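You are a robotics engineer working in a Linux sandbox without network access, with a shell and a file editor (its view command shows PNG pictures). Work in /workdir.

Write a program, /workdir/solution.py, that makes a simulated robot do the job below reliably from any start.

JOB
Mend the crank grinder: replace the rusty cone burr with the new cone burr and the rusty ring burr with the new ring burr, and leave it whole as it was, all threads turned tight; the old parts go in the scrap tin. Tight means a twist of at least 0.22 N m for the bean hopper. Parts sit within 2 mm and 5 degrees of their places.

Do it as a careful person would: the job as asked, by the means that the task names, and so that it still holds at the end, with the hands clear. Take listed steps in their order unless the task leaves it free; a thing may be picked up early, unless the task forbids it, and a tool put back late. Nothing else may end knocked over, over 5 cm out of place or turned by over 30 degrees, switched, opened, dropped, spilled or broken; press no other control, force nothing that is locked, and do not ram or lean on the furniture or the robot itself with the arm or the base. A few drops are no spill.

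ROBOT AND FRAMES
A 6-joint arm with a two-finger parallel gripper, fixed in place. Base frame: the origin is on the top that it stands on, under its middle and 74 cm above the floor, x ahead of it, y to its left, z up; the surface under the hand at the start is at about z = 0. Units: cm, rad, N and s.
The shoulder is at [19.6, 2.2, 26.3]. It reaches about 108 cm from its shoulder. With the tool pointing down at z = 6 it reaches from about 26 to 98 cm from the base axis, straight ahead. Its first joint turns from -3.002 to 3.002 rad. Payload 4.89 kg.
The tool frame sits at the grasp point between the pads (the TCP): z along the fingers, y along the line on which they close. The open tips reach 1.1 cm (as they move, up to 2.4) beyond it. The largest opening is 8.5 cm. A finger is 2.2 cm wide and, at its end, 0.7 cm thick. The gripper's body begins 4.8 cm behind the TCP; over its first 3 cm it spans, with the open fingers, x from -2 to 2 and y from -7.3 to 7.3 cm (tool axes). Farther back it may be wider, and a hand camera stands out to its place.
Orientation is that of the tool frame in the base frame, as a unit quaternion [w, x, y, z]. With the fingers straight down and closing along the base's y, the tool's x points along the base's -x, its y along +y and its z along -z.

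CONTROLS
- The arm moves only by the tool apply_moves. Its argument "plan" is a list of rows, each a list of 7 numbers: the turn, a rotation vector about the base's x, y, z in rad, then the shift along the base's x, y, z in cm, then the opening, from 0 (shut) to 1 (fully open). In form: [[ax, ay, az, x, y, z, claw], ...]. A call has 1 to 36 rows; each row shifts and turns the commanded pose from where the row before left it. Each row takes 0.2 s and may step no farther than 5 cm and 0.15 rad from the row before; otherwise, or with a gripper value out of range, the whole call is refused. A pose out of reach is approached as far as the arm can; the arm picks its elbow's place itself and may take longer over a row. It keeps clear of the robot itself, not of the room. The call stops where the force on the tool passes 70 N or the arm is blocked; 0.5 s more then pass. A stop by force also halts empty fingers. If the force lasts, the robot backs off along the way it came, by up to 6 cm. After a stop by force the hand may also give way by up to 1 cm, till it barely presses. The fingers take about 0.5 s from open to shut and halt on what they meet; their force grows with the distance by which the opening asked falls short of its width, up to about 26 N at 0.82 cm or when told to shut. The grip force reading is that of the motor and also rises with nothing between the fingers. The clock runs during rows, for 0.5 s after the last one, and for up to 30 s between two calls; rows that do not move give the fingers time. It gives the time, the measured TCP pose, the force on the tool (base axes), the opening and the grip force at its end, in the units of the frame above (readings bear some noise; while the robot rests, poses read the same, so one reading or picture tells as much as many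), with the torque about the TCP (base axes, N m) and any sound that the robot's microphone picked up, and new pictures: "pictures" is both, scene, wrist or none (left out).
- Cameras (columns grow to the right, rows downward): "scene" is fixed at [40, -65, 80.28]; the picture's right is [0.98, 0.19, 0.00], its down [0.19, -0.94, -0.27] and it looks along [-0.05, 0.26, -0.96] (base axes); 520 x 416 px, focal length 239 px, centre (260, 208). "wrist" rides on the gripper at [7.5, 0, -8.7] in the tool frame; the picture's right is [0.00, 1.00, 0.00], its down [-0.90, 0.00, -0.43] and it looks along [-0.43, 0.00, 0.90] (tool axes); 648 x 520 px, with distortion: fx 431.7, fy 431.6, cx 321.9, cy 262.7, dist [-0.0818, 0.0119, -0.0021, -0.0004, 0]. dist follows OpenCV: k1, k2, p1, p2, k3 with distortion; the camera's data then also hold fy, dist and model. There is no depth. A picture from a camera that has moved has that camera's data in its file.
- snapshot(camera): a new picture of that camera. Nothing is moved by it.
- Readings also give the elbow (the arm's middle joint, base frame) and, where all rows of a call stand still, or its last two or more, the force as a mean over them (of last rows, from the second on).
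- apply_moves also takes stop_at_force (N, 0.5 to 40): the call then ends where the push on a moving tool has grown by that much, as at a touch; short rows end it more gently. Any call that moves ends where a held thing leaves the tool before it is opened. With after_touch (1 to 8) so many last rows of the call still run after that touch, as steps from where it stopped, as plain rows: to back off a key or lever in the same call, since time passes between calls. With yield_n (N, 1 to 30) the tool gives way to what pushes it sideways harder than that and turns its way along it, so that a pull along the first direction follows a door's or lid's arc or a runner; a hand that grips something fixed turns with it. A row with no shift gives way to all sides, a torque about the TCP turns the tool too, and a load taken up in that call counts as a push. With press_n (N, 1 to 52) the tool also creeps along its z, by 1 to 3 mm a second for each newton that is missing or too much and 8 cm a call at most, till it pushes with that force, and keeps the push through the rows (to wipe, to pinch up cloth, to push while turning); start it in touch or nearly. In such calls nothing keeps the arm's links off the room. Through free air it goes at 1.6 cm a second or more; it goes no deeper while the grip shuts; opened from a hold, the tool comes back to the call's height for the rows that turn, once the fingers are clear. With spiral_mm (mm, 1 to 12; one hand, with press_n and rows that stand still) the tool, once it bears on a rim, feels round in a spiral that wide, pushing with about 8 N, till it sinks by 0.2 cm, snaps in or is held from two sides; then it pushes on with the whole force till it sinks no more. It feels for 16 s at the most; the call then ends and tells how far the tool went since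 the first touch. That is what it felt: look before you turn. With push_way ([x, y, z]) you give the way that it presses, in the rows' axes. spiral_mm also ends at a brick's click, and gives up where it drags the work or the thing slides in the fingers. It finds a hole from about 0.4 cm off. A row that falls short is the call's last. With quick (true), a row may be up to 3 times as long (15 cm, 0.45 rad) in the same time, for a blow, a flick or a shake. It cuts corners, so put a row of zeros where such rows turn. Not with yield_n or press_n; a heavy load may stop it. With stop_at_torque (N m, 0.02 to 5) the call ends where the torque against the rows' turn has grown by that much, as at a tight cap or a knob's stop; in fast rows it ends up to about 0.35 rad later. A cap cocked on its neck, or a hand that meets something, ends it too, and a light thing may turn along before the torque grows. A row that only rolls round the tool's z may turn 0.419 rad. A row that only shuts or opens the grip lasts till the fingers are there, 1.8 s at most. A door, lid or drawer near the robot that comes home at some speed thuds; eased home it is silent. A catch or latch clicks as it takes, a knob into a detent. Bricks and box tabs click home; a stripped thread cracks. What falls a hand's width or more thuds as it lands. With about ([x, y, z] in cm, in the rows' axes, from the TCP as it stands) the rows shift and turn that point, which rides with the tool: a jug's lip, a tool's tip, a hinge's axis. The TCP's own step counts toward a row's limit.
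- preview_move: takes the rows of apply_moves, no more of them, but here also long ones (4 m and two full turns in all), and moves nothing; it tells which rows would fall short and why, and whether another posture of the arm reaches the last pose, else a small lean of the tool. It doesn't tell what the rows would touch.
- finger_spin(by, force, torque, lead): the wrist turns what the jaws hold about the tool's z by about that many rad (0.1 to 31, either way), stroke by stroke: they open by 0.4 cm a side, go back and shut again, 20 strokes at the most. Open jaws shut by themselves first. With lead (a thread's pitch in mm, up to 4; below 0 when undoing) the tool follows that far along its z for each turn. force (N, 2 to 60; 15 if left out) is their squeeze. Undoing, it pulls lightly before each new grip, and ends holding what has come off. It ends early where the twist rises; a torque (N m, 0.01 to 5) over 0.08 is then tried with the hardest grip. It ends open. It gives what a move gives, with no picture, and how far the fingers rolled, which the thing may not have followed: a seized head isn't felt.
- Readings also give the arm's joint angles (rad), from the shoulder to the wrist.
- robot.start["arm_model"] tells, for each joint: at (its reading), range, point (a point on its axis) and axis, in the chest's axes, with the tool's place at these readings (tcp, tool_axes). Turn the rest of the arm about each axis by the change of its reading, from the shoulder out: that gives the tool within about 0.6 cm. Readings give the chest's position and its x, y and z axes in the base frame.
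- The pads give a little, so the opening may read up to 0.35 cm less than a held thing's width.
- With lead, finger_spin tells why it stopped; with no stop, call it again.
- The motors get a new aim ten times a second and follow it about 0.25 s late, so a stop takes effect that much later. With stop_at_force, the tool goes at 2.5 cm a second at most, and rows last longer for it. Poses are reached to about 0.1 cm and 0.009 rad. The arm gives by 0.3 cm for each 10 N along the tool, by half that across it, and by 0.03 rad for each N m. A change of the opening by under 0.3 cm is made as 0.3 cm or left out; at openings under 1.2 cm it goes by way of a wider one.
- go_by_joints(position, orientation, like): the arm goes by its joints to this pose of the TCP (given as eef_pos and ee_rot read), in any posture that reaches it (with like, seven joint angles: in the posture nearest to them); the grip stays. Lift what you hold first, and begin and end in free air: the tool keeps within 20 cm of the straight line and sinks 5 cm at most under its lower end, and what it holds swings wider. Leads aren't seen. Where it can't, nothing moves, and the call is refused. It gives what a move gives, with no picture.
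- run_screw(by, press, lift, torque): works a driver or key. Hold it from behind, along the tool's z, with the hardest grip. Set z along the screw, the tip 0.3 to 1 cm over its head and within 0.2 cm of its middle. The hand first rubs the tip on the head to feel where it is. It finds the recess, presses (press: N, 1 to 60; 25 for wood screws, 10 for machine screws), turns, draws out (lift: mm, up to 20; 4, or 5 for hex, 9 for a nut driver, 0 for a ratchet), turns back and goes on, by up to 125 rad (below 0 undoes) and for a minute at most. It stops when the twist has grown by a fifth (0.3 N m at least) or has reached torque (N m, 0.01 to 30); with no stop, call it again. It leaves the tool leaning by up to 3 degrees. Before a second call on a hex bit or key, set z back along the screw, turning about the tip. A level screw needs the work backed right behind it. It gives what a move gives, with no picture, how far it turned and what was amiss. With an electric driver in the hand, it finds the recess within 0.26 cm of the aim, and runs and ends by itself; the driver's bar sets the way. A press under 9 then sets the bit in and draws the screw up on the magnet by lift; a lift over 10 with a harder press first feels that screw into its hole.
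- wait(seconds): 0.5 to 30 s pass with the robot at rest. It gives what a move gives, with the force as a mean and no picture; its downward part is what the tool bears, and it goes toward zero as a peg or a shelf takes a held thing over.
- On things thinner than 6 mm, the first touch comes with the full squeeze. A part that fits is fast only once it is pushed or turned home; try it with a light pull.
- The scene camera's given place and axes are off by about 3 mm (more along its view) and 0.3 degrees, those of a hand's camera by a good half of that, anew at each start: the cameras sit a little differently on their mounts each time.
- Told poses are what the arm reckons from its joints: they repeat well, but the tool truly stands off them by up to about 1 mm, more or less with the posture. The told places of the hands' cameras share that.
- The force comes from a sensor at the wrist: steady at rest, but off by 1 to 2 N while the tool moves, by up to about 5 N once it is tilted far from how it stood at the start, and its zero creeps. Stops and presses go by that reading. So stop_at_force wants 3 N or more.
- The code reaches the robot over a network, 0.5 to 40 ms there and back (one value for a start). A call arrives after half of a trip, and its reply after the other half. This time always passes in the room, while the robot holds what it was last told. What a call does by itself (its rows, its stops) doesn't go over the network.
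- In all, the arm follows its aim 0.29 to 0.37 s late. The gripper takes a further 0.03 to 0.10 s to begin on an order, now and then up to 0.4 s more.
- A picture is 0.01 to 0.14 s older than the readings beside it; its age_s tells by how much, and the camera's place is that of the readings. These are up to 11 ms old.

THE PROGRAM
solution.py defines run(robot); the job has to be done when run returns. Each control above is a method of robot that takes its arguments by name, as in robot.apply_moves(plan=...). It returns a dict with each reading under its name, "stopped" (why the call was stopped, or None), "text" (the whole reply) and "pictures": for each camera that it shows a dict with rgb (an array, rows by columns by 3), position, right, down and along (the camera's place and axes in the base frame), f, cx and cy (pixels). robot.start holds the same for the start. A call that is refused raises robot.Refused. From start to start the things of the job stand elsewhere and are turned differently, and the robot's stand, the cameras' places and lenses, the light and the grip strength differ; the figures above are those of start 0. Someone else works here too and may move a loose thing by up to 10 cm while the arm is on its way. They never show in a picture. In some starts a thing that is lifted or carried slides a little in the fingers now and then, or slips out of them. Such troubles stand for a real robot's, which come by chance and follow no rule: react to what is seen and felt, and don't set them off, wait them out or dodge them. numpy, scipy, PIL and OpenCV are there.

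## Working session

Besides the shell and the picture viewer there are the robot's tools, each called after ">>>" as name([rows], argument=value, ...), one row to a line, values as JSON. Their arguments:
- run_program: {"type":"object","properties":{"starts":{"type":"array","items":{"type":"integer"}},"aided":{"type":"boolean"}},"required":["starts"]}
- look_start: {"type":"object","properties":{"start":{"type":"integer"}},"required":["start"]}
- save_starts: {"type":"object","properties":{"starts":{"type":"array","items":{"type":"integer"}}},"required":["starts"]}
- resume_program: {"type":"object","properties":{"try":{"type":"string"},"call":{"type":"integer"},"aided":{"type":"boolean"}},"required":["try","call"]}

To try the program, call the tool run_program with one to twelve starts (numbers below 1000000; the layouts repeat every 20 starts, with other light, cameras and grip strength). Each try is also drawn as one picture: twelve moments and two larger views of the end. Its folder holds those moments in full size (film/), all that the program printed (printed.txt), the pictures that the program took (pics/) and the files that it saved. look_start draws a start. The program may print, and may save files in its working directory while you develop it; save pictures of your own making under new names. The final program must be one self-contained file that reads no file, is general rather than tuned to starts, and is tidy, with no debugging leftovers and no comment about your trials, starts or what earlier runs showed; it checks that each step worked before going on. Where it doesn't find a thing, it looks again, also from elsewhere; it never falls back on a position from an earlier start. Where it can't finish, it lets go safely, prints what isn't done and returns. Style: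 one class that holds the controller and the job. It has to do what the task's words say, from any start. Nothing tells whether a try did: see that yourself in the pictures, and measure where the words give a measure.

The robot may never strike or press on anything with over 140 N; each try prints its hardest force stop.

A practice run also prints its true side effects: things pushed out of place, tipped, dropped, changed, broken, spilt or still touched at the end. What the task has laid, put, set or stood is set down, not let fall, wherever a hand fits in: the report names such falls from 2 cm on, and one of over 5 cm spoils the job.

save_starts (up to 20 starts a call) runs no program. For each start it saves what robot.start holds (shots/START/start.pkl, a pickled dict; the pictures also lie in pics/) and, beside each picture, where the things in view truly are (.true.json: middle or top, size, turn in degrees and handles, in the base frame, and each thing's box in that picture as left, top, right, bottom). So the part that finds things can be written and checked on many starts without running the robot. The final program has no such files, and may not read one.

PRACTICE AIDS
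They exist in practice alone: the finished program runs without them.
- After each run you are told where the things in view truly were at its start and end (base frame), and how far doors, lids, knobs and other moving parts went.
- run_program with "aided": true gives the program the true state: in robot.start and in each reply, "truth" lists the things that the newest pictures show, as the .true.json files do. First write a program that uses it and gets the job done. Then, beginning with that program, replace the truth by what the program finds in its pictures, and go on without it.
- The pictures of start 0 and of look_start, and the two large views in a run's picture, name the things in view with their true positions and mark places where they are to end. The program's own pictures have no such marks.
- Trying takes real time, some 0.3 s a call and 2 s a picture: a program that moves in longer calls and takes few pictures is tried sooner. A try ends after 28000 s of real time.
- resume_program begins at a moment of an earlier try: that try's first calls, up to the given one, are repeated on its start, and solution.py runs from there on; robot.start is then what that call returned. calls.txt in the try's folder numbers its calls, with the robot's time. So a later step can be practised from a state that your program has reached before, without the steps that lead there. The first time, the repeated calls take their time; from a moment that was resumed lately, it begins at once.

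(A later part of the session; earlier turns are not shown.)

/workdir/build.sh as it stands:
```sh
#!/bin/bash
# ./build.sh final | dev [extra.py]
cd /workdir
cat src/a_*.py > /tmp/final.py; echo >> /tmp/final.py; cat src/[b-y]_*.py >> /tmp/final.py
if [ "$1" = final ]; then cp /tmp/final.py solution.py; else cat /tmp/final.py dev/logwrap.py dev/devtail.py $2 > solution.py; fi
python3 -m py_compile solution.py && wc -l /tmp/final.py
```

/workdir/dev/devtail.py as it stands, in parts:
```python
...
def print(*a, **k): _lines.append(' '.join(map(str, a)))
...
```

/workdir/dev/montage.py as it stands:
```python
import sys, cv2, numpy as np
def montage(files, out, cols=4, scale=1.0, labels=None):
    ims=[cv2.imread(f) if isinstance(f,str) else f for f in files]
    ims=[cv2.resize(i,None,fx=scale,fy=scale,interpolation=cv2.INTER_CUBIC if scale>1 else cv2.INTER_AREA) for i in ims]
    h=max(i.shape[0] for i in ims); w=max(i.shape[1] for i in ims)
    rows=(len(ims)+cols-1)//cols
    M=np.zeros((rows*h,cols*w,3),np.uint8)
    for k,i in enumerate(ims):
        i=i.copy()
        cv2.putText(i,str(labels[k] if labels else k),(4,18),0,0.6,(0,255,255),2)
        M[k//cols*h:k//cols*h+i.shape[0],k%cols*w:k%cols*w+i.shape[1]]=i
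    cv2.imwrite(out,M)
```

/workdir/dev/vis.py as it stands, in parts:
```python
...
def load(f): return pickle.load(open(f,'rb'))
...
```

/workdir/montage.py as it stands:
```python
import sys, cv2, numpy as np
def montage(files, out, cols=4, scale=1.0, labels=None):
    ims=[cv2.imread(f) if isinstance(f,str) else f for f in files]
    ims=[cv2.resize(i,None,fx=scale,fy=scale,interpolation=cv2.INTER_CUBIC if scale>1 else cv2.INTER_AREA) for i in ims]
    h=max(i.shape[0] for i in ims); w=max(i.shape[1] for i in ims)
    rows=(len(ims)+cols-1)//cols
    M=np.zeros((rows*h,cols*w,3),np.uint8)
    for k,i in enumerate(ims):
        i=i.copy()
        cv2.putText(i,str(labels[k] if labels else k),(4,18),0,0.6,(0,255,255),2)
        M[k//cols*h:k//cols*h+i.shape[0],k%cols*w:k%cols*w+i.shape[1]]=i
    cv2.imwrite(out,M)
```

```bash
cd /workdir && cat src/c_vision.py src/d_finding.py
```

```text
    # Seeing

    def make_view(self, picture, covers=None):
        """Undistorts a picture and finds its edges; for the hand camera, covers are sets of points to mask."""
        lens = np.array([[picture["f"], 0, picture["cx"]],
                         [0, picture.get("fy", picture["f"]), picture["cy"]], [0, 0, 1]])
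        rgb = np.float32(picture["rgb"])
        size = rgb.shape[1::-1]
        maps = cv2.initUndistortRectifyMap(lens, picture.get("dist"), None, lens, size, cv2.CV_32FC1)
        rgb = np.maximum(cv2.remap(rgb, *maps, cv2.INTER_CUBIC, borderMode=cv2.BORDER_REPLICATE), 0)
        view = SimpleNamespace(lens=lens, size=np.array(size), rgb=rgb, on_hand=covers is not None,
                               position=np.array(picture["position"], float), free=np.ones(size[::-1], np.uint8),
                               axes=np.stack([picture[key] for key in ("right", "down", "along")], 1))
        for points in covers or ():
            cv2.fillConvexPoly(view.free, cv2.convexHull(np.int32(self.project(view, points))), 0)
        view.free = cv2.erode(view.free, np.ones((7, 7), np.uint8), borderType=cv2.BORDER_CONSTANT, borderValue=0)
        smooth = cv2.GaussianBlur(np.sqrt(rgb + 16), (0, 0), 1.0)
        dx, dy = (cv2.Scharr(smooth, cv2.CV_32F, *order) for order in ((1, 0), (0, 1)))
        energy = (dx * dx + dy * dy).sum(2)
        noise = np.percentile(energy[view.free > 0], 35) + 0.05
        doubled = np.dstack([(dx * dx - dy * dy).sum(2), 2 * (dx * dy).sum(2)]) * view.free[..., None]
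        view.edges = np.float32(doubled / noise)
        view.field = np.float32(doubled / (energy + 4 * noise)[..., None]).view(np.complex64)[..., 0]
        return view

    def camera(self, view):
        """The camera's place and the matrix that takes offsets from it to homogeneous pixels."""
        mount = self.mount if view.on_hand else np.zeros(6)
        return view.position + view.axes @ mount[:3], view.lens @ (view.axes @ rot(mount[3:])).T

    def project(self, view, points):
        eye, matrix = self.camera(view)
        spots = (points - eye) @ matrix.T
        return spots[..., :2] / np.maximum(spots[..., 2:], 0.5)

    def pixel(self, view, image, points):
        """The image's values where the points are seen; the border stands for all that lies outside."""
        column, row = np.moveaxis(np.int32(np.clip(self.project(view, points) + 0.5, 0, view.size - 1)), -1, 0)
        return image[row, column]

    def trace(self, view, body, others=()):
        """The body's edge points in view, their pixels and the normals there, as complex numbers."""
        points, tangents = outline(body, self.camera(view)[0], [b for b in others if b.name != body.name])
        pixels = self.project(view, points)
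        along = unit(self.project(view, points + 0.01 * tangents) - pixels)
        return points, pixels, along[:, 1] - 1j * along[:, 0]

    def rating(self, views, body, others=()):
        """How well the views' edges follow the body's outline (-1 to 1), and how many points tell."""
        votes = []
        for view in views:
            points, _, normals = self.trace(view, body, others)
            free = self.pixel(view, view.free, points) > 0
            votes.extend((self.pixel(view, view.field, points) / normals ** 2).real[free])
        return sum(votes) / (len(votes) + 10), len(votes)

    def colour(self, views, body, low, high):
        """The logarithm of the body's red and green between two heights on it, where nothing big hides it."""
        points = skin(body.shapes[0], 0.5) * [0.9, 0.9, 1]
        points = to_world(body, points[(low <= points[:, 2]) & (points[:, 2] <= high)])
        screens = [] if self.on_axis(body, 1.0) else self.standing(body)
        colours = np.vstack([self.pixel(view, view.rgb, points)[
            (self.pixel(view, view.free, points) > 0) & ~hidden(screens, points, self.camera(view)[0])]
            for view in views])
        return np.median(np.log(colours[:, :2] + 4), 0) if len(colours) else np.full(2, np.nan)

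    def looks_like(self, part, trial, views):
        """Whether the colours are the part's: rusty or not, or amber above a dark collar for the hopper."""
        if part is self.hopper:
            red, green = np.transpose([self.colour(views, trial, *heights) for heights in ((0, 2.7), (5.3, 8))])
            return red[1] > red[0] - 0.12 and (red - green).max() > -0.1
        red, green = self.colour(views, trial, 0, 4)
        return red - green > RUST_REDNESS if part.rusty else red - green < RUST_REDNESS

    def match(self, view, body, others, reach):
        """Seeks an edge within reach pixels across each outline point.

        Gives the points, how their pixels move across the edge as they move, the edges' offsets and weights.
        """
        points, pixels, normals = self.trace(view, body, others)
        keep = self.pixel(view, view.free, points) > 0
        points, pixels, normals = points[keep], pixels[keep], normals[keep]
        if not len(points):
            return points, points, np.zeros(0), np.zeros(0)
        across = np.stack([normals.real, normals.imag], 1)
        steps = np.arange(-np.ceil(reach) - 1, np.ceil(reach) + 1.5)
        spots = np.float32(pixels[:, None] + steps[:, None] * across[:, None])
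        edges = cv2.remap(view.edges, spots, None, cv2.INTER_CUBIC).view(np.complex64)[..., 0]
        aligned = (edges / normals[:, None] ** 2).real
        strength = np.sqrt(np.maximum(aligned, 0))
        before, here, after = strength[:, :-2], strength[:, 1:-1], strength[:, 2:]
        peak = (here > before) & (here >= after) & (here > 1.8) & (aligned > 0.7 * abs(edges))[:, 1:-1]
        offset = steps[1:-1] + 0.5 * (after - before) / np.maximum(2 * here - before - after, 1e-6)
        weight = peak * here ** 2 / (here ** 2 + 16)
        best = np.arange(len(points)), (weight * np.exp(-(steps[1:-1] / reach) ** 2)).argmax(1)
        eye, matrix = self.camera(view)
        slope = across @ matrix[:2] - (across * pixels).sum(1)[:, None] * matrix[2]
        return points, slope / ((points - eye) @ matrix[2])[:, None], offset[best] * peak[best], weight[best]

    def fit(self, views, bodies, others=(), reach=4.0, calibrate=False):
        """Moves the bodies till their outlines lie on the views' edges.

        bodies are pairs of a body and the spread of its present place and turn along its own axes.
        With calibrate the hand camera's place on its mount is fitted as well.
        """
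        count = 6 * len(bodies) + 6
        spread = np.concatenate([s for _, s in bodies] + [MOUNT_SPREAD if calibrate else [1e-6] * 6])
        moved = np.append(np.zeros(count - 6), self.mount * calibrate)
        for span in (*np.geomspace(reach, 1.5, 6), 1.5, 1.5):
            normal, pull = np.diag(spread ** -2.0), -moved * spread ** -2.0
            for view in views:
                eye = self.camera(view)[0]
                for k, (body, _) in enumerate(bodies):
                    points, slope, offset, weight = self.match(view, body, others, span)
                    rows = np.zeros((len(points), count))
                    rows[:, 6 * k:6 * k + 6] = np.hstack([slope @ body.axes,
                                                          np.cross(points - body.place, slope) @ body.axes])
                    rows[:, -6:] = -np.hstack([slope @ view.axes, np.cross(points - eye, slope) @ view.axes])
                    weighted = rows.T * weight / (1 + (2.5 * offset / span) ** 2)
                    normal += weighted @ rows
                    pull += weighted @ offset
            step = np.linalg.solve(normal, pull)
            moved += step
            for (body, _), change in zip(bodies, step.reshape(-1, 6)):
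                body.place, body.axes = to_world(body, change[:3]), body.axes @ rot(change[3:])
            if calibrate:
                self.mount = moved[-6:].copy()

    def scan(self, views, body, spots, postures, others=()):
        """Tries the body on each spot in each posture, a pair of axes and the offset from origin to spot.

        Gives the best placings, best first.
        """
        tiles = np.unique(spots // [6, 6, 8], axis=0, return_inverse=True)[1].ravel()
        lift = UP * body.shapes[0].middle[2]
        sights = [(self.pixel(view, view.free, spots + lift) > 0) & ~hidden(others, spots + lift, self.camera(view)[0])
                  for view in views]
        found = []
        for tile in range(tiles.max() + 1):
            here = spots[tiles == tile]
            seen = [(view, sight[tiles == tile]) for view, sight in zip(views, sights) if sight[tiles == tile].any()]
            for axes, offset in postures if seen else ():
                trial = thing(body.name, body.shapes, here.mean(0) - offset, axes)
                votes = sum(sight * self.votes(view, trial, here - here.mean(0)) for view, sight in seen)
                scores = votes / (sum(sight for _, sight in seen) + 0.5)
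                trial.place = here[scores.argmax()] - offset
                found.append((scores.max(), trial))
        return [trial for _, trial in sorted(found, key=lambda pair: -pair[0])]

    def votes(self, view, body, shifts):
        """The support for the body's outline after each of the shifts."""
        points, _, normals = self.trace(view, body)
        every = 1 + len(points) // 70
        eye, matrix = self.camera(view)
        u, v, w = (np.float32(shifts @ row)[:, None] + np.float32((points[::every] - eye) @ row) for row in matrix)
        maps = (np.clip(coordinate / np.maximum(w, 1), -9, 9999) for coordinate in (u, v))
        field = cv2.remap(view.field[..., None].view(np.float32), *maps, cv2.INTER_LINEAR)
        return (field.view(np.complex64)[..., 0] @ np.complex64(normals[::every] ** -2)).real / (u.shape[1] + 2)

    def colour_guesses(self, view, places):
        """Those places, with their turns, at which the view shows most like grinder, board, label and table."""
        red, green, blue = np.moveaxis(cv2.GaussianBlur(view.rgb, (0, 0), 1.0) + 8, 2, 0)
        looks = np.dstack([3 * np.log((green + blue) / (2 * red)), np.log(green)])
        board = grid(np.linspace(-22.8, 22.8, 13), np.linspace(-14.3, 16.3, 9), [BOARD_TOP])
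        board = board[(abs(board[:, 0]) > 21) | (abs(board[:, 1] - 1) > 14)]
        patches = [(board, (0, 0)), (board * [1.13, 1.18, 0], (-1.1, 0.2)),
                   (grid((-20, -17, -14), np.linspace(-6, 8, 5), [BOARD_TOP]), (0, 0.65)),
                   (grid((-2.5, 0, 2.5), (4.5, 6, 7.5), [SEAT]), (2.2, -0.6)),
                   (grid((-4.5, 4.5), (-5, 0, 4, 8), [PLATE_TOP]), (2.2, -0.6))]
        points = np.vstack([patch for patch, _ in patches])
        pattern = np.vstack([np.tile(look, (len(patch), 1)) for patch, look in patches])
        pattern -= pattern.mean(0)
        found = []
        for yaw in np.arange(0, 2 * np.pi, 0.1):
            spots = places[:, None] + points @ rot(UP * yaw).T
            free = self.pixel(view, view.free, spots)[..., None] > 0
            seen = free * self.pixel(view, looks, spots)
            seen = free * (seen - seen.sum(1, keepdims=True) / (free.sum(1, keepdims=True) + 1e-6))
            scores = (seen * pattern).sum((1, 2)) / np.sqrt((seen ** 2).sum((1, 2)) + 5)
            found += [(scores[k], pose(places[k], rot(UP * yaw))) for k in np.argsort(-scores)[:3]]
        guesses = []
        for _, guess in sorted(found, key=lambda pair: -pair[0]):
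            if all(np.linalg.norm(guess.place - other.place) > 6 or abs(rotvec(guess.axes.T @ other.axes)[2]) > 0.3
                   for other in guesses):
                guesses.append(guess)
        return guesses[:5]

    def seek_board(self, view, middle, reach):
        """The pose at which the board's and the label's edges fit the view best, and its rating."""
        steps = np.arange(-reach, reach, 1 + reach / 60)
        places = [middle[0], middle[1], 0] + grid(steps, steps, [0])
        places = places[abs(np.linalg.norm(places, axis=1) - MIDDLE_RADIUS) < 33]
        best = (0, None)
        for guess in self.colour_guesses(view, places) if len(places) else ():
            for frame in (guess, compose(guess, pose(2 * BOARD.middle * [1, 1, 0], rot(UP * np.pi)))):
                board = thing("board", self.board.shapes, frame.place, frame.axes)
                span = 2.5 * view.lens[0, 0] / np.linalg.norm(view.position - board.place)
                for pixels in (span, span / 2):
                    self.fit([view], [(board, (2, 2, 1e-3, 1e-4, 1e-4, 0.1))], reach=max(pixels, 2))
                best = best_of([best, (self.rating([view], board)[0], board)])
        return best

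    # Finding

    def look(self):
        """A view from the hand camera at rest; the pose of a held part is measured from it on the way."""
        picture = self.send(np.zeros((1, 6)), pictures="wrist")["pictures"]["wrist"]
        covers = [to_world(self.tool, corners(shape)) for shape in finger_boxes(self.opening)]
        if self.held:
            self.measure_grip(self.make_view(picture, covers))
            covers.append(to_world(self.held, skin(self.held.shapes[0], 1.2)))
        return self.make_view(picture, covers)

    def measure_grip(self, view):
        """Notes where the held part sits between the fingers, in which it may have slid or tipped."""
        part = self.held
        trials = [copy_of(part)]
        spread = (0.15, 0.04, 0.15, 0.004, 0.05, 1e-4)
        self.fit([view], [(trials[0], spread)], reach=3)
        if self.rating([view], trials[0])[0] < GOOD:
            pivot = UP * part.grip_heights[0]
            slides = grid(np.arange(-1, 1.01, 0.08), [0], np.arange(-0.8, 2 * part.bite + 1.2, 0.08))
            for angles in ([0], np.arange(-0.7, 0.71, 0.05)):
                tipped = [part.axes @ rot([0, angle, 0]) for angle in angles]
                trials += self.scan([view], part, to_world(part, pivot) + slides @ self.tool.axes.T,
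                                    [(axes, axes @ pivot) for axes in tipped])[:5]
            for trial in trials[1:]:
                self.fit([view], [(trial, spread)], reach=3)
        rated = []
        for trial in trials:
            slide = np.linalg.norm(middle_of(trial) - middle_of(part))
            tip = np.linalg.norm(trial.axes[:, 2] - part.axes[:, 2])
            rated.append((self.rating([view], trial)[0] - min(0.2 * slide, 0.08) - min(tip, 0.1), trial))
        rating, found = best_of(rated)
        if rating > FAIR - 0.06:
            put(part, found)
            self.grip = compose(inverse(self.tool), part)

    def look_at(self, point, length, count):
        """Views of a point from about that far, from count different sides; the hand leans out to far ones."""
        if not self.held:
            self.set_opening(FULL_OPENING)
        screens = [body for body in self.standing() if distance(body, point) > 0.3]
        around = point + grid((-1.5, 1.5), (-1.5, 1.5), [0])
        leans = (0, 0.45) if np.linalg.norm(point[:2]) > FREE_RADII[1] else [0]
        views, taken = [], []
        for _ in range(count):
            options = []
            for yaw, farther, lean in grid(np.arange(16) * np.pi / 8, (0, 4, 8, 14), leans):
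                axes = rot(lean * unit(np.cross(point, UP))) @ rot(UP * yaw) @ DOWN
                eye = point - axes @ CAMERA_SIGHT * (length + farther)
                apart = min([np.linalg.norm(rotvec(axes.T @ other)) for other in taken] + [2.0])
                cost = 0.15 * farther + 3 * lean + 6 * hidden(screens, around, eye).mean() - 2 * apart
                options.append((cost, pose(eye - axes @ CAMERA_PLACE, axes), [self.opening]))
            goal, _ = self.choose(options, least=8 if self.held else 2.2)
            self.travel(goal)
            taken.append(goal.axes)
            views.append(self.look())
        return views

    def ground(self, middle, reach, step, tops):
        """Spots round middle, each on the table or the last of the tops (body, box) that lies there."""
        steps = np.arange(-reach, reach, step)
        spots = [middle[0], middle[1], 0] + grid(steps, steps, [0])
        for body, top in tops:
            local = to_local(body, spots)
            over = (abs(local - top.middle) < top.half)[:, :2].all(1)
            local[:, 2] = top.middle[2] + top.half[2]
            spots[over, 2] = to_world(body, local[over])[:, 2]
        return spots

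    def track(self, views):
        """Checks grinder and tin against the views and follows them; tells whether both were where believed."""
        stayed = True
        for body, spread, enough in ((self.grinder, (0.3, 0.3, 1e-3, 1e-4, 1e-4, 0.04), 65),
                                     (self.tin, (0.3, 0.3, 0.1, 0.02, 0.02, 0.04), 30)):
            others = self.standing(body)
            rating, count = self.rating(views, body, others)
            if body.known and (count < enough or rating > (GOOD if count > 80 else FAINT)):
                continue
            trials = [copy_of(body)]
            self.fit(views, [(trials[0], spread)], others, reach=6)
            if self.rating(views, trials[0], others)[0] < GOOD:
                others = [other for other in others if not self.on_axis(other, 1.0)]
                spots = self.ground(body.place, 13, 0.3, [(self.board, BOARD)] * (body is self.tin))
                turned = [(rot(UP * angle) @ body.axes, 0 * UP) for angle in np.arange(-0.7, 0.71, 0.05)]
                trials += self.scan(views[-2:], body, spots, turned, others)[:4]
                for trial in trials[1:]:
                    self.fit(views, [(trial, spread)], others, reach=4)
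            rating, best = best_of([(self.rating(views, trial, others)[0], trial) for trial in trials]
                                   + [(rating + 0.1, body)] * body.known)
            if body.known and (rating < FAIR or not is_near(best, body, 2.0, 0.25)):
                body.known = False
                raise Setback(f"the {body.name} is not where it was")
            if rating > FAIR and not (body.known and is_near(best, body, 0.4, 0.06)):
                stayed, body.known = False, True
                self.shift(body, best)
        return stayed

    def shift(self, body, found):
        """Takes on the body's new pose, and moves along what sits in it."""
        for part in self.parts:
            if part.known and part is not self.held and (
                    self.in_tin(part.place) if body is self.tin else self.on_axis(part, 1.0)):
                put(part, compose(found, compose(inverse(body), part)))
        put(body, found)

    def centre_grinder(self, views):
        """Measures the grinder's place more exactly from close views of its neck."""
        grinder, others, steps = self.grinder, self.standing(self.grinder), np.arange(-0.9, 0.9, 0.06)
        turned = [(rot(UP * angle) @ grinder.axes, 0 * UP) for angle in np.arange(-0.12, 0.13, 0.02)]
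        trials = [copy_of(grinder), *self.scan(views, grinder, grinder.place + grid(steps, steps, [0]), turned)[:5]]
        for trial in trials:
            self.fit(views, [(trial, (0.3, 0.3, 1e-3, 1e-4, 1e-4, 0.04))], others, reach=3)
        put(grinder, best_of([(GOOD, grinder)] + [(self.rating(views, t, others)[0], t) for t in trials])[1])

    def on_axis(self, body, within):
        x, y, z = to_local(self.grinder, body.place)
        return np.hypot(x, y) < within and z > SEAT - 1

    def find_fixtures(self):
        for body in (self.grinder, self.tin):
            for length in (FAR, OVERVIEW):
                if not body.known:
                    self.track(self.look_at(middle_of(body), length, 2))
            if not body.known:
                raise Setback(f"the {body.name} is not to be seen")

    def refine(self, part, trial, views):
        """Fits a trial pose of the part to the views; gives its rating, or 0 if its colours are wrong."""
        others = self.standing(part)
        self.fit(views, [(trial, (0.3, 0.3, 0.3, 0.15, 0.15, 1e-4))], others, reach=3)
        if tilt_of(trial) < 0.045:
            put(trial, pose(middle_of(trial) - part.shapes[0].middle, np.eye(3)))
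            self.fit(views, [(trial, (0.1, 0.1, 0.1, 1e-4, 1e-4, 1e-4))], others, reach=2)
        return self.rating(views, trial, others)[0] * self.looks_like(part, trial, views)

    def search(self, part, views, middle, reach, tilts, step=0.2):
        """Seeks the part round middle, resting on anything at any of the tilts; gives the best rating and pose."""
        tops = [(self.board, BOARD), (self.grinder, PLATE)] + [(self.tin, TIN_FLOOR)] * self.tin.known
        head = to_world(self.grinder, np.vstack([
            grid(np.arange(-4.2, 4.2, step), np.arange(-4.2, 8.7, step), [SEAT]),
            grid(np.arange(-2.8, 2.8, step), np.arange(-2.8, 2.8, step), np.arange(SEAT + 0.3, 15.6, 0.3))]))
        spots = np.vstack([self.ground(middle, reach, step, tops), head[(abs(head - middle)[:, :2] < reach).all(1)]])
        postures = [(axes, lowest_point(part, axes)) for axes in leanings(tilts)]
        trials = self.scan(views, part, spots, postures, self.standing(part))[:12]
        return best_of([(self.refine(part, trial, views), trial) for trial in trials] + [(0, part)])

    def inspect(self, part):
        """Measures the part from close by, in doubt from more sides; tells whether it is about where believed."""
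        part.views = self.look_at(middle_of(part), NEAR, 2)
        self.track(part.views)
        found = copy_of(part)
        rating = self.refine(part, found, part.views)
        for tilts in ([0], np.linspace(0, np.pi, 19)):
            if rating < GOOD:
                reach = 0.8 + np.linalg.norm(part.shapes[0].half)
                rating, found = best_of([(rating, found),
                                         self.search(part, part.views, middle_of(part), reach, tilts, 0.15)])
        flipped = copy_of(found)
        put(flipped, compose(found, pose(2 * part.shapes[0].middle, DOWN)))
        rated = [(rating, found), (self.refine(part, flipped, part.views) - 0.05, flipped)]
        if self.on_axis(found, 0.8):
            self.centre_grinder(part.views)
            for height in (0, 0.5, 1.0, 1.5):
                seated = thing(part.name, part.shapes, self.grinder.place + UP * (part.sits + height))
                rated.append((self.refine(part, seated, part.views), seated))
        rating, found = best_of(rated)
        if FAIR < rating < GOOD + 0.03:
            part.views = self.look_at(middle_of(found), NEAR, 4)
            rating = self.refine(part, found, part.views)
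        part.known = rating > FAIR + 0.06
        if part.known:
            put(part, found)
            if self.on_axis(part, 0.15) and tilt_of(part) < 0.02:
                self.grinder.place[:2] = (self.grinder.place[:2] + part.place[:2]) / 2
        return part.known

    def locate(self, part):
        """Finds the part: where it was last, else round there, else farther and farther away."""
        if part.known and self.inspect(part):
            return
        last = middle_of(part) * [1, 1, 0] + 3 * UP
        areas = to_world(self.board, grid(np.arange(-36, 37, 18), np.arange(-45, 28, 18), [3]))
        for middle in [last, *sorted(areas, key=lambda area: np.linalg.norm(area - last))]:
            if not WORK_RADII[0] < np.linalg.norm(middle) < WORK_RADII[1] or distance(self.leaflet, middle) < 0:
                continue
            views = self.look_at(middle, FAR, 3)
            self.track(views)
            searches = [[0], [part.lying, np.pi], np.linspace(0.22, 2.7, 12)]
            for tilts in searches[:3 if np.linalg.norm(middle - last) < 20 else 2]:
                rating, trial = self.search(part, views, middle, 13, tilts)
                if rating > (FAINT if len(tilts) > 2 else FAIR):
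                    put(part, trial)
                    if self.inspect(part):
                        return
        raise RuntimeError(f"the {part.name} is nowhere to be seen")

    def overviews(self):
        """Views in which to seek the board: from the fixed camera, and from the hand as it goes round."""
        yield self.make_view(self.robot.start["pictures"]["scene"])
        bearing = np.arctan2(self.tool.place[1], self.tool.place[0])
        yield self.look()
        for angle in sorted(np.arange(-1.8, 1.9, 0.6), key=lambda angle: abs(angle - bearing)):
            yield from self.look_at(rot(UP * angle) @ [58, 0, 5], OVERVIEW, 1)
            yield self.make_view(self.robot.snapshot(camera="scene")["pictures"]["scene"])

    def find_board(self):
        """Finds the board and gives the hand camera's view of it."""
        for overview in self.overviews():
            rating, guess = self.seek_board(overview, (0, 0), 95)
            if rating > FAINT:
                views = self.look_at(guess.place + 5 * UP, OVERVIEW, 1)
                rating, board = self.seek_board(views[0], guess.place, 10)
                if rating > FAIR:
                    put(self.board, board)
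                    put(self.leaflet, board)
                    self.board.known = self.leaflet.known = True
                    return views
        raise RuntimeError("the grinder is nowhere to be seen")

    def survey(self):
        """Finds everything, and how the hand camera sits on its mount by rolling it over the hopper."""
        views = self.find_board()
        put(self.grinder, self.board)
        put(self.tin, compose(self.board, pose((17.5, -3, BOARD_TOP), np.eye(3))))
        above = self.board.place + 30 * UP
        for roll in (-2.3, -0.8, 0.8, 2.3):
            self.travel(pose(above, wrist_frame(above, -UP)[0] @ rot(UP * roll)))
            views.append(self.look())
        flat = (0.5, 0.5, 0.02, 1e-4, 1e-4, 0.02)
        self.fit(views, [(self.board, flat)], [self.grinder], reach=8, calibrate=True)
        put(self.grinder, self.board)
        self.track(views)
        self.find_fixtures()
        for part in (self.hopper, self.old_ring, self.old_cone):
            put(part, raised(self.grinder, part.sits))
            part.known = True
        self.fit(views, [(self.hopper, (0.2, 0.2, 0.03, 1e-4, 1e-4, 1e-4))], reach=5)
        if self.rating(views, self.hopper)[0] > FAINT:
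            self.fit(views, [(self.board, flat), (self.hopper, (0.2, 0.2, 0.03, 1e-4, 1e-4, 1e-4))],
                     [self.grinder, self.hopper], reach=4, calibrate=True)
        label = to_world(self.board, LABEL.middle)
        views = views[1:] + self.look_at(label, FAR + 4, 2)
        for part in (self.new_cone, self.new_ring):
            rating, trial = self.search(part, views, self.board.place, 34, [0])
            part.known = rating > FAIR
            put(part, trial if part.known else pose(label, np.eye(3)))
            if not part.known:
                self.locate(part)
        return True
```

```bash
cd /workdir && cat dev/probe_tight.py; cat runs/059_start120/printed.txt | head -80; cat dev/endcheck.py
```

```text
import numpy as np
def yaws(robot):
    T = {t['name']: t for c in ('scene', 'wrist') for t in robot.snapshot(camera=c).get('truth') or [] if 'centre' in t}
    return [T[n]['yaw'] for n in ('bean hopper', 'crank grinder') if n in T]
def twist(robot, claw):
    v = [robot.apply_moves(plan=[[0, 0, 0, 0, 0, 0, claw]])['ft_torque'][2] for _ in range(14)]
    return np.mean(v), np.std(v) / np.sqrt(len(v))
def run(robot):
    w = robot.start['width'] / 8.5
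    zero = twist(robot, w)[0]; print('open', round(zero, 2), yaws(robot))
    claw = 5.6 / 8.5
    robot.apply_moves(plan=[[0, 0, 0, 0, 0, 0, claw]])
    a = 0
    for step in (0, -0.01, -0.01, -0.01, -0.01, -0.01, 0.05, 0.01, 0.01, 0.01, 0.015, 0.015, 0.03, 0.05):
        a += step
        robot.apply_moves(plan=[[0, 0, step / 3, 0, 0, 0, claw]] * 3)
        m, s = twist(robot, claw)
        print('%+.3f: %+.2f +-%.2f' % (a, m - zero, s), yaws(robot))
open 0.04 [-74.0, -53.0]
+0.000: -0.17 +-0.05 [-74.0, -54.0]
-0.010: -0.10 +-0.04 [-74.0, -54.0]
-0.020: -0.06 +-0.04 [-74.0, -54.0]
-0.030: +0.02 +-0.05 [-74.0, -54.0]
-0.040: +0.00 +-0.05 [-74.0, -54.0]
-0.050: +0.04 +-0.05 [-74.0, -54.0]
+0.000: -0.23 +-0.04 [-74.0, -54.0]
+0.010: -0.29 +-0.03 [-73.0, -53.0]
+0.020: -0.20 +-0.01 [-73.0, -53.0]
+0.030: -0.28 +-0.03 [-73.0, -53.0]
+0.045: -0.39 +-0.02 [-72.0, -53.0]
+0.060: -0.32 +-0.02 [-72.0, -53.0]
+0.090: -0.17 +-0.06 [-72.0, -53.0]
+0.140: -0.30 +-0.02 [-71.0, -52.0]
"""endcheck.py RUN start:x,y ... : crops of the burr axis before the hopper goes on and after."""
import sys, json, glob, cv2, numpy as np
from montage import montage
run = sys.argv[1]; tiles = []; labels = []
for arg in sys.argv[2:]:
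    s, xy = arg.split(':'); P = np.array([*map(float, xy.split(',')), 16.0])
    d = f'runs/{run}_start{s}'; shots = []
    for f in sorted(glob.glob(d + '/pics/*_wrist.json')):
        c = json.load(open(f)); v = P - c['position']; q = np.array([v @ c['right'], v @ c['down'], v @ c['along']])
        u = np.array([c['cx'], c['cy']]) + c['f'] * q[:2] / max(q[2], .1)
        shots.append((f[:-4] + 'png', u, np.linalg.norm(v), q[2]))
    near = [k for k, (f, u, r, z) in enumerate(shots) if 18 < r < 34 and abs(u[0] - 322) < 90 and 120 < u[1] < 330]
    groups = []
    for k in near:
        if groups and k == groups[-1][-1] + 1: groups[-1].append(k)
        else: groups.append([k])
    groups = [g for g in groups if len(g) > 1]
    for k in (groups[-2][-1], groups[-1][-2]):
        f, u, r, z = shots[k]; im = cv2.imread(f); h = int(4.6 * 431 / z)
        im = cv2.copyMakeBorder(im, 200, 200, 200, 200, 0); x, y = (u + 200).astype(int)
        crop = cv2.resize(im[y - h:y + h, x - h:x + h], (240, 240), interpolation=cv2.INTER_CUBIC)
        tiles.append(np.uint8(255 * (crop / 255.) ** 0.7)); labels.append(f'{s}/{f.split("/")[-1][:3]}')
montage(tiles, f'view/end_{run}.png', cols=6, labels=labels)
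```

```bash
cd /workdir && cat dev/show.py; cat dev/logwrap.py; for d in runs/056_*; do echo $d; grep -n "stop_at_torque': 0.32\|stop_at_torque=0.32\|torque asked" $d/trace.txt | tail -3 | cut -c1-420; done
```

```text
import pickle,sys,numpy as np
np.set_printoptions(precision=2,suppress=True,linewidth=220)
L=pickle.load(open(f'runs/{sys.argv[1]}/log.pkl','rb'))
a,b=int(sys.argv[2]),int(sys.argv[3]); names=sys.argv[4:]
for i,r in enumerate(L[a:b+1],a):
    if r['call']=='preview_move':
        if 'every row' not in r['text']: print(i,'preview',r['text'][:200])
        continue
    kw={k:v for k,v in r['kw'].items() if k!='plan'}
    p=np.array(r['kw'].get('plan',[[0]*7]))
    print(i,r['call'][:6],r['tag'][:22],'n',len(p),'sum',p[:,:6].sum(0),'cl %.2f'%p[-1,6],kw,'| t',r.get('time'),'pos',r.get('eef_pos'),'F',r.get('contact_force'),'T',r.get('ft_torque'),'w',r.get('width'),(r['stopped'] or '')[:70], [l for l in r['text'].split('\n') if 'sound' in l.lower() or 'heard' in l.lower()])
    for t in r.get('truth') or []:
        if any(n in t['name'] for n in names): print('       ',t['name'],t.get('centre'),'yaw',t.get('yaw'),'tilt',t.get('tilt'))


class Logged:
    """Development only: records every reply."""
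    def __init__(self, robot):
        self._r = robot; self.start = robot.start; self.Refused = robot.Refused; self.m = None
        self.log = []; self.tag = ''; self.true = {}; self.n = 0; self._note('start', {}, robot.start)
    def _note(self, name, kw, out):
        rec = {k: v for k, v in out.items() if k != 'pictures'}
        rec['pictures'] = {c: {k: v for k, v in p.items() if k != 'rgb'} for c, p in (out.get('pictures') or {}).items()}
        rec['call'] = name; rec['kw'] = kw; rec['tag'] = self.tag
        m = self.m
        if m:
            rec['belief'] = {b.name: (b.place.copy(), b.axes.copy(), b.known) for b in (m.board, m.leaflet, m.grinder, m.tin, *m.parts)}
            rec['belief'].update(mount=m.mount.copy(), held=m.held and m.held.name, grip=m.grip and (m.grip.place, m.grip.axes))
        self.log.append(rec)
        for t in out.get('truth') or []:
            if 'centre' in t: self.true[t['name']] = t
    def save(self):
        import pickle
        pickle.dump(self.log, open('log.pkl', 'wb'))
    def __getattr__(self, name):
        f = getattr(self._r, name)
        def g(**kw):
            out = f(**kw); self._note(name, kw, out); return out
        return g
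runs/056_start120
runs/056_start121
runs/056_start124
runs/056_start127
runs/056_start131
runs/056_start134
```

```bash
cd /workdir && tail -25 runs/056_start120/calls.txt | cut -c1-220; ls runs/056_start120; cat dev/resume.py
```

```text
275 581.7 s apply_moves
276 582.5 s apply_moves
277 583.7 s apply_moves
278 586.7 s apply_moves
279 588.5 s apply_moves
280 592.6 s apply_moves
281 593.6 s apply_moves
282 595.1 s apply_moves
283 596.1 s apply_moves
284 596.2 s preview_move
285 598.1 s apply_moves
286 602.5 s apply_moves
287 603.4 s apply_moves
288 603.5 s preview_move
289 607.2 s apply_moves
290 608.1 s apply_moves
291 608.3 s preview_move
292 609.2 s apply_moves
293 611.6 s apply_moves
294 612.5 s apply_moves
295 612.7 s preview_move
296 616.4 s apply_moves
297 617.2 s apply_moves
298 618.6 s apply_moves
299 619.9 s apply_moves
calls.txt
film
film.png
log.pkl
pics
printed.txt
solution.py
trace.txt
"""resume.py RUN CALL FIRST LAST : builds a dev solution that restores the belief at that call and runs steps FIRST..LAST"""
from off import *
import sys,os
L=records('runs/'+sys.argv[1]); k=int(sys.argv[2]); b=L[k+1]['belief']; first,last=int(sys.argv[3]),int(sys.argv[4])
B={n:[np.array(x).tolist() for x in v] for n,v in b.items() if n not in('mount','held','grip')}
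claw=[r['kw']['plan'][-1][6] for r in L[:k+1] if r['call']=='apply_moves'][-1]
open('/tmp/extra.py','w').write(f'''
def _prepare(m):
    B={B!r}
    m.mount=np.array({b['mount'].tolist()!r}); m.claw={claw!r}; m.robot.true.update({L[k]['true']!r})
    for body in (m.board,m.leaflet,m.grinder,m.tin,*m.parts):
        p,a,k=B[body.name]; body.place,body.axes,body.known=np.array(p),np.array(a),k
        if body.name=={b['held']!r}: m.held=body; m.grip=pose(*map(np.array,{[np.array(x).tolist() for x in b['grip']] if b['grip'] else None!r}))
    for step,part in ((2,m.old_ring),(3,m.old_cone),(4,m.new_cone),(5,m.new_ring)): part.settled=step<{first}
    f=m.carry_out; n=[-1]
    def g(*a):
        n[0]+=1
        if {first}<=n[0]<={last}: f(*a)
    m.carry_out=g
''')
os.system('./build.sh dev /tmp/extra.py')
```

```bash
cd /workdir && ./py - <<'E'
import pickle,glob,numpy as np
from scipy.spatial.transform import Rotation as R
def q(r):
    w,x,y,z=r['ee_rot']; return R.from_quat([x,y,z,w])
for d in sorted(glob.glob('runs/05[0-9]_*')):
    try: L=pickle.load(open(d+'/log.pkl','rb'))
    except Exception: continue
    for i,r in enumerate(L):
        if r['call']=='finger_spin' and r['kw']['by']>5:
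            print(d,i,'spin',r['kw']['by'],r.get('fingers rolled'),(r['stopped'] or '')[:110])
        if r['call']=='apply_moves' and r['kw'].get('stop_at_torque')==0.32:
            p=[x for x in L[:i] if 'ee_rot' in x][-1]
            print(d,i,'   final turn %.3f'%(q(r)*q(p).inv()).as_rotvec()[2],'T before',p['ft_torque'][2],'after',r['ft_torque'][2],(r['stopped'] or '')[:90])
E
```

```text
runs/056_start120 261 spin 31 17.628 
runs/056_start120 262 spin 13.372 1.379 the twist at the wrist rose to the torque asked for
runs/056_start120 280    final turn -0.032 T before 0.56 after -0.38 stopped in row 14: the torque grew by the amount asked; the commanded pose is now the meas
runs/056_start124 232 spin 31 17.628 
runs/056_start124 233 spin 13.372 1.501 the twist at the wrist rose to the torque asked for
runs/056_start124 251    final turn -0.056 T before -0.15 after 0.4 stopped in row 16: the torque grew by the amount asked; the commanded pose is now the meas
runs/056_start127 269 spin 31 18.064 the twist at the wrist rose to the torque asked for
runs/056_start127 287    final turn -0.068 T before -0.01 after 0.06 stopped in row 18: the torque grew by the amount asked; the commanded pose is now the meas
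runs/056_start134 293 spin 31 18.169 the twist at the wrist rose to the torque asked for
runs/056_start134 311    final turn -0.045 T before 0.01 after 0.02 stopped in row 14: the torque grew by the amount asked; the commanded pose is now the meas
runs/057_start121 472 spin 31 18.099 the twist at the wrist rose to the torque asked for
runs/057_start121 491    final turn -0.004 T before 0.35 after 0.25 stopped in row 5: the torque grew by the amount asked; the commanded pose is now the measu
runs/058_start131 116 spin 31 18.221 the twist at the wrist rose to the torque asked for
runs/058_start131 135    final turn -0.036 T before 0.42 after 0.57 stopped in row 13: the torque grew by the amount asked; the commanded pose is now the meas
```

```bash
cd /workdir && cat > dev/probe_tight2.py <<'E'
import numpy as np
def yaws(robot):
    T = {t['name']: t for c in ('scene',) for t in robot.snapshot(camera=c).get('truth') or [] if 'centre' in t}
    return [T[n]['yaw'] for n in ('bean hopper', 'crank grinder') if n in T]
def twist(robot, claw, n=16):
    v = [robot.apply_moves(plan=[[0, 0, 0, 0, 0, 0, claw]])['ft_torque'][2] for _ in range(n)]
    return np.mean(v), np.std(v) / np.sqrt(len(v))
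def run(robot):
    w = robot.start['width'] / 8.5
    zero = twist(robot, w, 6)[0]; print('open', round(zero, 2), yaws(robot))
    claw = 0.0
    robot.apply_moves(plan=[[0, 0, 0, 0, 0, 0, claw]])
    a = 0
    for step in (0, 0.02, 0.02, 0.02, 0.02, 0.02, 0.03, 0.03, 0.04, 0.05, 0.05, 0.1, 0.1, 0.2, 0.3):
        a += step
        robot.apply_moves(plan=[[0, 0, step / 4, 0, 0, 0, claw]] * 4)
        m, s = twist(robot, claw)
        print('%+.3f: %+.2f +-%.2f' % (a, m - zero, s), yaws(robot))
E
cp dev/probe_tight2.py solution.py; python3 dev/show.py 056_start124 249 254 | cut -c1-260;  python3 dev/show.py 056_start134 310 313 | cut -c1-260; sed -n '250,254p' runs/056_start124/calls.txt
```

```text
249 apply_  n 12 sum [-0.    0.    0.    0.01  0.   -5.7 ] cl 0.98 {'stop_at_force': 7} | t 530.1 pos [60.29, -18.77, 19.52] F [0.2, -0.3, 0.3] T [0.02, 0.03, 0.0] w 8.53  []
250 apply_  n 1 sum [0. 0. 0. 0. 0. 0.] cl 0.00 {} | t 531.8 pos [60.29, -18.72, 19.57] F [0.2, -1.0, 0.4] T [-0.07, 0.05, -0.15] w 5.89  []
251 apply_ turn:bean hopper n 35 sum [ 0.   -0.   -0.17  0.    0.01  0.  ] cl 0.00 {'stop_at_torque': 0.32} | t 536.8 pos [60.26, -18.72, 19.57] F [0.2, 2.3, 0.7] T [-1.01, 0.3, 0.4] w 5.89 stopped in row 16: the torque grew by the amount asked; the commanded 
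252 apply_  n 1 sum [0. 0. 0. 0. 0. 0.] cl 0.83 {} | t 537.9 pos [60.27, -18.72, 19.57] F [0.2, -0.2, 0.4] T [0.01, 0.04, -0.01] w 7.08  []
253 apply_  n 4 sum [0.   0.   0.   0.03 0.02 6.7 ] cl 0.83 {} | t 539.3 pos [60.28, -18.73, 26.31] F [0.2, -0.2, -0.2] T [0.02, 0.04, -0.01] w 7.08  []
254 apply_ inspect:rusty ring bur n 1 sum [0. 0. 0. 0. 0. 0.] cl 1.00 {} | t 540.4 pos [60.28, -18.74, 26.24] F [0.1, 0.0, 0.1] T [0.0, 0.02, -0.01] w 8.47  []
310 apply_  n 1 sum [0. 0. 0. 0. 0. 0.] cl 0.00 {} | t 534.1 pos [20.51, 55.99, 19.52] F [3.5, -0.6, -0.3] T [-0.05, -0.17, 0.01] w 5.91  []
311 apply_ turn:bean hopper n 35 sum [-0.    0.   -0.17  0.    0.    0.  ] cl 0.00 {'stop_at_torque': 0.32} | t 538.2 pos [20.51, 55.99, 19.52] F [1.1, -0.5, 0.4] T [0.04, 0.06, 0.02] w 5.91 stopped in row 14: the torque grew by the amount asked; the commanded
312 apply_  n 1 sum [0. 0. 0. 0. 0. 0.] cl 0.84 {} | t 539.2 pos [20.51, 55.99, 19.51] F [0.1, -0.4, 0.0] T [0.04, 0.01, 0.0] w 7.13  []
313 apply_  n 4 sum [ 0.    0.   -0.   -0.02  0.    6.7 ] cl 0.84 {} | t 540.7 pos [20.5, 55.92, 26.23] F [0.4, 0.0, -0.4] T [-0.01, 0.06, -0.01] w 7.13  []
250 531.8 s apply_moves
251 536.8 s apply_moves
252 537.9 s apply_moves
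253 539.3 s apply_moves
254 540.4 s apply_moves
```

>>> resume_program(try="056_start124", call=252, aided=true)

```text
start 124: the program ran to its end; ended at 773 s after 278 calls; force stops 0; side effects: grinder hopper is still touched; picture: runs/060_start124/film.png
truly, at the start (base frame, cm): new cone burr middle [48.5, -23.1, 2.8], turned -85.0 degrees; new ring burr middle [56.9, -2.7, 2.6], turned 167.0 degrees; bean hopper middle [60.5, -18.7, 17.8], turned -45.0 degrees; scrap tin top [70.7, -33.2, 1.5], turned -45.0 degrees
truly, at the end (base frame, cm): new ring burr middle [60.3, -18.7, 15.1], turned 134.0 degrees; bean hopper middle [60.3, -18.8, 17.8], turned 3.0 degrees; rusty cone burr middle [73.0, -29.7, 3.2], turned -23.0 degrees; rusty ring burr middle [69.4, -34.6, 3.0], turned -68.0 degrees; scrap tin top [70.8, -33.2, 1.5], turned -45.0 degrees; crank grinder middle [61.4, -17.7, 8.3], turned -46.0 degrees; grinder crank middle [69.4, -19.8, 8.1], turned to -0.0 degrees (shut 0.0, open 360.0); grinder repair board middle [61.3, -18.0, 0.6], turned -45.0 degrees; scrap tin middle [70.8, -33.2, 2.2], turned -45.0 degrees; grinder leaflet middle [103.2, -20.0, 13.3], turned -46.0 degrees
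truly, parts that move: grinder crank turns from 0 (shut) to 360 (open) degrees: 0 at the start, 0 to 0 on the way, -0 at the end
open -0.02 [-55.0, -46.0]
+0.000: -0.01 +-0.06 [-55.0, -46.0]
+0.020: -0.01 +-0.05 [-54.0, -46.0]
+0.040: -0.15 +-0.04 [-53.0, -46.0]
+0.060: -0.07 +-0.03 [-52.0, -46.0]
+0.080: -0.02 +-0.02 [-50.0, -46.0]
+0.100: -0.03 +-0.02 [-49.0, -46.0]
+0.130: +0.01 +-0.01 [-47.0, -46.0]
+0.160: +0.01 +-0.01 [-46.0, -46.0]
+0.200: +0.02 +-0.01 [-44.0, -46.0]
+0.250: +0.02 +-0.01 [-41.0, -46.0]
+0.300: +0.01 +-0.01 [-38.0, -46.0]
+0.400: +0.01 +-0.01 [-32.0, -46.0]
+0.500: -0.00 +-0.01 [-26.0, -46.0]
+0.700: +0.02 +-0.01 [-14.0, -46.0]
+1.000: +0.00 +-0.01 [3.0, -46.0]
```

>>> resume_program(try="056_start134", call=312, aided=true)

```text
start 134: the program ran to its end; ended at 767 s after 278 calls; force stops 0; side effects: grinder hopper is still touched; picture: runs/061_start134/film.png
truly, at the start (base frame, cm): new cone burr middle [32.8, 41.6, 2.8], turned -90.0 degrees; new ring burr middle [32.6, 49.1, 2.6], turned 27.0 degrees; bean hopper middle [20.5, 56.0, 17.8], turned 90.0 degrees; rusty cone burr middle [20.5, 56.0, 15.3], turned 90.0 degrees; rusty ring burr middle [20.5, 56.0, 15.1], turned 90.0 degrees; scrap tin top [23.5, 73.5, 1.5], turned 90.0 degrees; crank grinder middle [19.0, 56.0, 8.3], turned 90.0 degrees; grinder crank middle [14.7, 63.1, 8.1], turned to 0.0 degrees (shut 0.0, open 360.0); grinder repair board middle [19.5, 56.0, 0.6], turned 90.0 degrees
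truly, at the end (base frame, cm): new ring burr middle [20.5, 55.9, 15.1], turned 88.0 degrees; bean hopper middle [20.6, 55.9, 17.8], turned -174.0 degrees; rusty cone burr middle [19.4, 74.5, 3.2], turned 82.0 degrees; rusty ring burr middle [25.5, 73.5, 3.0], turned 90.0 degrees; scrap tin top [23.5, 73.5, 1.5], turned 90.0 degrees; crank grinder middle [19.1, 55.9, 8.3], turned 89.0 degrees; grinder crank middle [14.8, 63.1, 8.1], turned to 0.0 degrees (shut 0.0, open 360.0); grinder repair board middle [19.5, 56.0, 0.6], turned 90.0 degrees; scrap tin middle [23.5, 73.5, 2.2], turned 90.0 degrees; grinder leaflet middle [-8.4, 89.0, 13.3], turned 90.0 degrees
truly, parts that move: grinder crank turns from 0 (shut) to 360 (open) degrees: 0 at the start, 0 to 0 on the way, 0 at the end
open -0.0 [130.0, 89.0]
+0.000: +0.01 +-0.00 [130.0, 89.0]
+0.020: -0.25 +-0.00 [131.0, 89.0]
+0.040: -0.24 +-0.01 [132.0, 89.0]
+0.060: -0.25 +-0.01 [133.0, 89.0]
+0.080: +0.02 +-0.01 [134.0, 89.0]
+0.100: +0.00 +-0.01 [135.0, 89.0]
+0.130: +0.01 +-0.01 [137.0, 89.0]
+0.160: +0.02 +-0.01 [139.0, 89.0]
+0.200: +0.01 +-0.01 [140.0, 89.0]
+0.250: +0.01 +-0.01 [143.0, 89.0]
+0.300: +0.00 +-0.01 [146.0, 89.0]
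+0.400: +0.02 +-0.00 [152.0, 89.0]
+0.500: -0.02 +-0.00 [158.0, 89.0]
+0.700: +0.03 +-0.00 [169.0, 89.0]
+1.000: +0.03 +-0.00 [-174.0, 89.0]
```

```bash
cd /workdir && cat > dev/probe_tight3.py <<'E'
import numpy as np
def yaws(robot):
    T = {t['name']: t for c in ('scene',) for t in robot.snapshot(camera=c).get('truth') or [] if 'centre' in t}
    return [T[n]['yaw'] for n in ('bean hopper', 'crank grinder') if n in T]
def twist(robot, n=3):
    v = [robot.apply_moves(plan=[[0, 0, 0, 0, 0, 0, 0]])['ft_torque'][2] for _ in range(n)]
    return np.mean(v), np.std(v)
def step(robot, a):
    robot.apply_moves(plan=[[0, 0, a / 2, 0, 0, 0, 0]] * 2)
    return twist(robot)
def run(robot):
    robot.apply_moves(plan=[[0, 0, 0, 0, 0, 0, 0]])
    a = 0
    def undo():
        nonlocal a
        out = []
        for _ in range(9):
            a += 0.015; m, s = step(robot, 0.015); out.append('%+.3f:%+.2f(%.2f)' % (a, m, s))
        print('undo', *out, yaws(robot))
    undo()
    for level in (0.15, 0.25, 0.35, 0.45):
        out = []
        robot.apply_moves(plan=[[0, 0, -0.025, 0, 0, 0, 0]] * 4); a -= 0.1
        for _ in range(30):
            a -= 0.005; m, s = step(robot, -0.005); out.append('%+.3f:%+.2f(%.2f)' % (a, m, s))
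            if m > level: break
        print('tighten to', level, *out, yaws(robot))
        undo()
E
cp dev/probe_tight3.py solution.py
```

```text
(no output)
```

>>> resume_program(try="056_start134", call=312, aided=true)

```text
start 134: the program ran to its end; ended at 811 s after 314 calls; force stops 0; side effects: grinder hopper is still touched; picture: runs/062_start134/film.png
truly, at the start (base frame, cm): new cone burr middle [32.8, 41.6, 2.8], turned -90.0 degrees; new ring burr middle [32.6, 49.1, 2.6], turned 27.0 degrees; bean hopper middle [20.5, 56.0, 17.8], turned 90.0 degrees; rusty cone burr middle [20.5, 56.0, 15.3], turned 90.0 degrees; rusty ring burr middle [20.5, 56.0, 15.1], turned 90.0 degrees; scrap tin top [23.5, 73.5, 1.5], turned 90.0 degrees; crank grinder middle [19.0, 56.0, 8.3], turned 90.0 degrees; grinder crank middle [14.7, 63.1, 8.1], turned to 0.0 degrees (shut 0.0, open 360.0); grinder repair board middle [19.5, 56.0, 0.6], turned 90.0 degrees
truly, at the end (base frame, cm): new ring burr middle [20.5, 55.9, 15.1], turned 88.0 degrees; bean hopper middle [20.5, 55.9, 17.8], turned 136.0 degrees; rusty cone burr middle [19.5, 74.5, 3.2], turned 82.0 degrees; rusty ring burr middle [25.5, 73.5, 3.0], turned 90.0 degrees; scrap tin top [23.5, 73.5, 1.5], turned 90.0 degrees; crank grinder middle [19.0, 55.9, 8.3], turned 89.0 degrees; grinder crank middle [14.8, 63.1, 8.1], turned to 0.0 degrees (shut 0.0, open 360.0); grinder repair board middle [19.5, 56.0, 0.6], turned 90.0 degrees; scrap tin middle [23.5, 73.5, 2.2], turned 90.0 degrees; grinder leaflet middle [-8.4, 89.0, 13.3], turned 90.0 degrees
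truly, parts that move: grinder crank turns from 0 (shut) to 360 (open) degrees: 0 at the start, 0 to 0 on the way, 0 at the end
undo +0.015:-0.24(0.00) +0.030:-0.29(0.01) +0.045:-0.26(0.01) +0.060:-0.29(0.01) +0.075:+0.00(0.03) +0.090:-0.01(0.02) +0.105:+0.00(0.04) +0.120:-0.01(0.01) +0.135:+0.03(0.03) [138.0, 89.0]
tighten to 0.15 +0.030:+0.30(0.01) [132.0, 89.0]
undo +0.045:-0.22(0.01) +0.060:-0.27(0.02) +0.075:+0.01(0.03) +0.090:+0.03(0.02) +0.105:-0.01(0.02) +0.120:-0.01(0.03) +0.135:+0.03(0.02) +0.150:+0.02(0.02) +0.165:-0.01(0.03) [139.0, 89.0]
tighten to 0.25 +0.060:+0.02(0.03) +0.055:+0.02(0.02) +0.050:+0.20(0.00) +0.045:+0.30(0.00) [133.0, 89.0]
undo +0.060:+0.04(0.00) +0.075:-0.00(0.01) +0.090:+0.02(0.03) +0.105:+0.01(0.02) +0.120:+0.00(0.04) +0.135:+0.01(0.03) +0.150:-0.00(0.03) +0.165:+0.02(0.03) +0.180:-0.00(0.02) [140.0, 89.0]
tighten to 0.35 +0.075:-0.00(0.03) +0.070:+0.02(0.03) +0.065:-0.00(0.02) +0.060:+0.08(0.00) +0.055:+0.09(0.00) +0.050:+0.29(0.00) +0.045:+0.27(0.01) +0.040:+0.30(0.00) +0.035:+0.30(0.01) +0.030:+0.30(0.00) +0.025:+0.29(0.01) +0.020:+0.29(0.01) +0.015:+0.28(0.01) +0.010:+0.27(0.02) +0.005:+0.30(0.00) +0.000:+0.29(0.01) -0.005:+0.47(0.02) [130.0, 89.0]
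undo +0.010:+0.03(0.00) +0.025:-0.28(0.01) +0.040:-0.25(0.01) +0.055:-0.26(0.01) +0.070:-0.27(0.01) +0.085:+0.03(0.03) +0.100:+0.03(0.03) +0.115:+0.02(0.02) +0.130:+0.00(0.02) [137.0, 89.0]
tighten to 0.45 +0.025:+0.30(0.00) +0.020:+0.28(0.01) +0.015:+0.29(0.01) +0.010:+0.29(0.01) +0.005:+0.29(0.00) +0.000:+0.30(0.00) -0.005:+0.44(0.03) -0.010:+0.54(0.04) [130.0, 89.0]
undo +0.005:+0.03(0.00) +0.020:-0.25(0.01) +0.035:-0.28(0.01) +0.050:-0.28(0.00) +0.065:-0.26(0.01) +0.080:+0.02(0.02) +0.095:+0.00(0.04) +0.110:+0.01(0.01) +0.125:+0.02(0.02) [136.0, 89.0]
```

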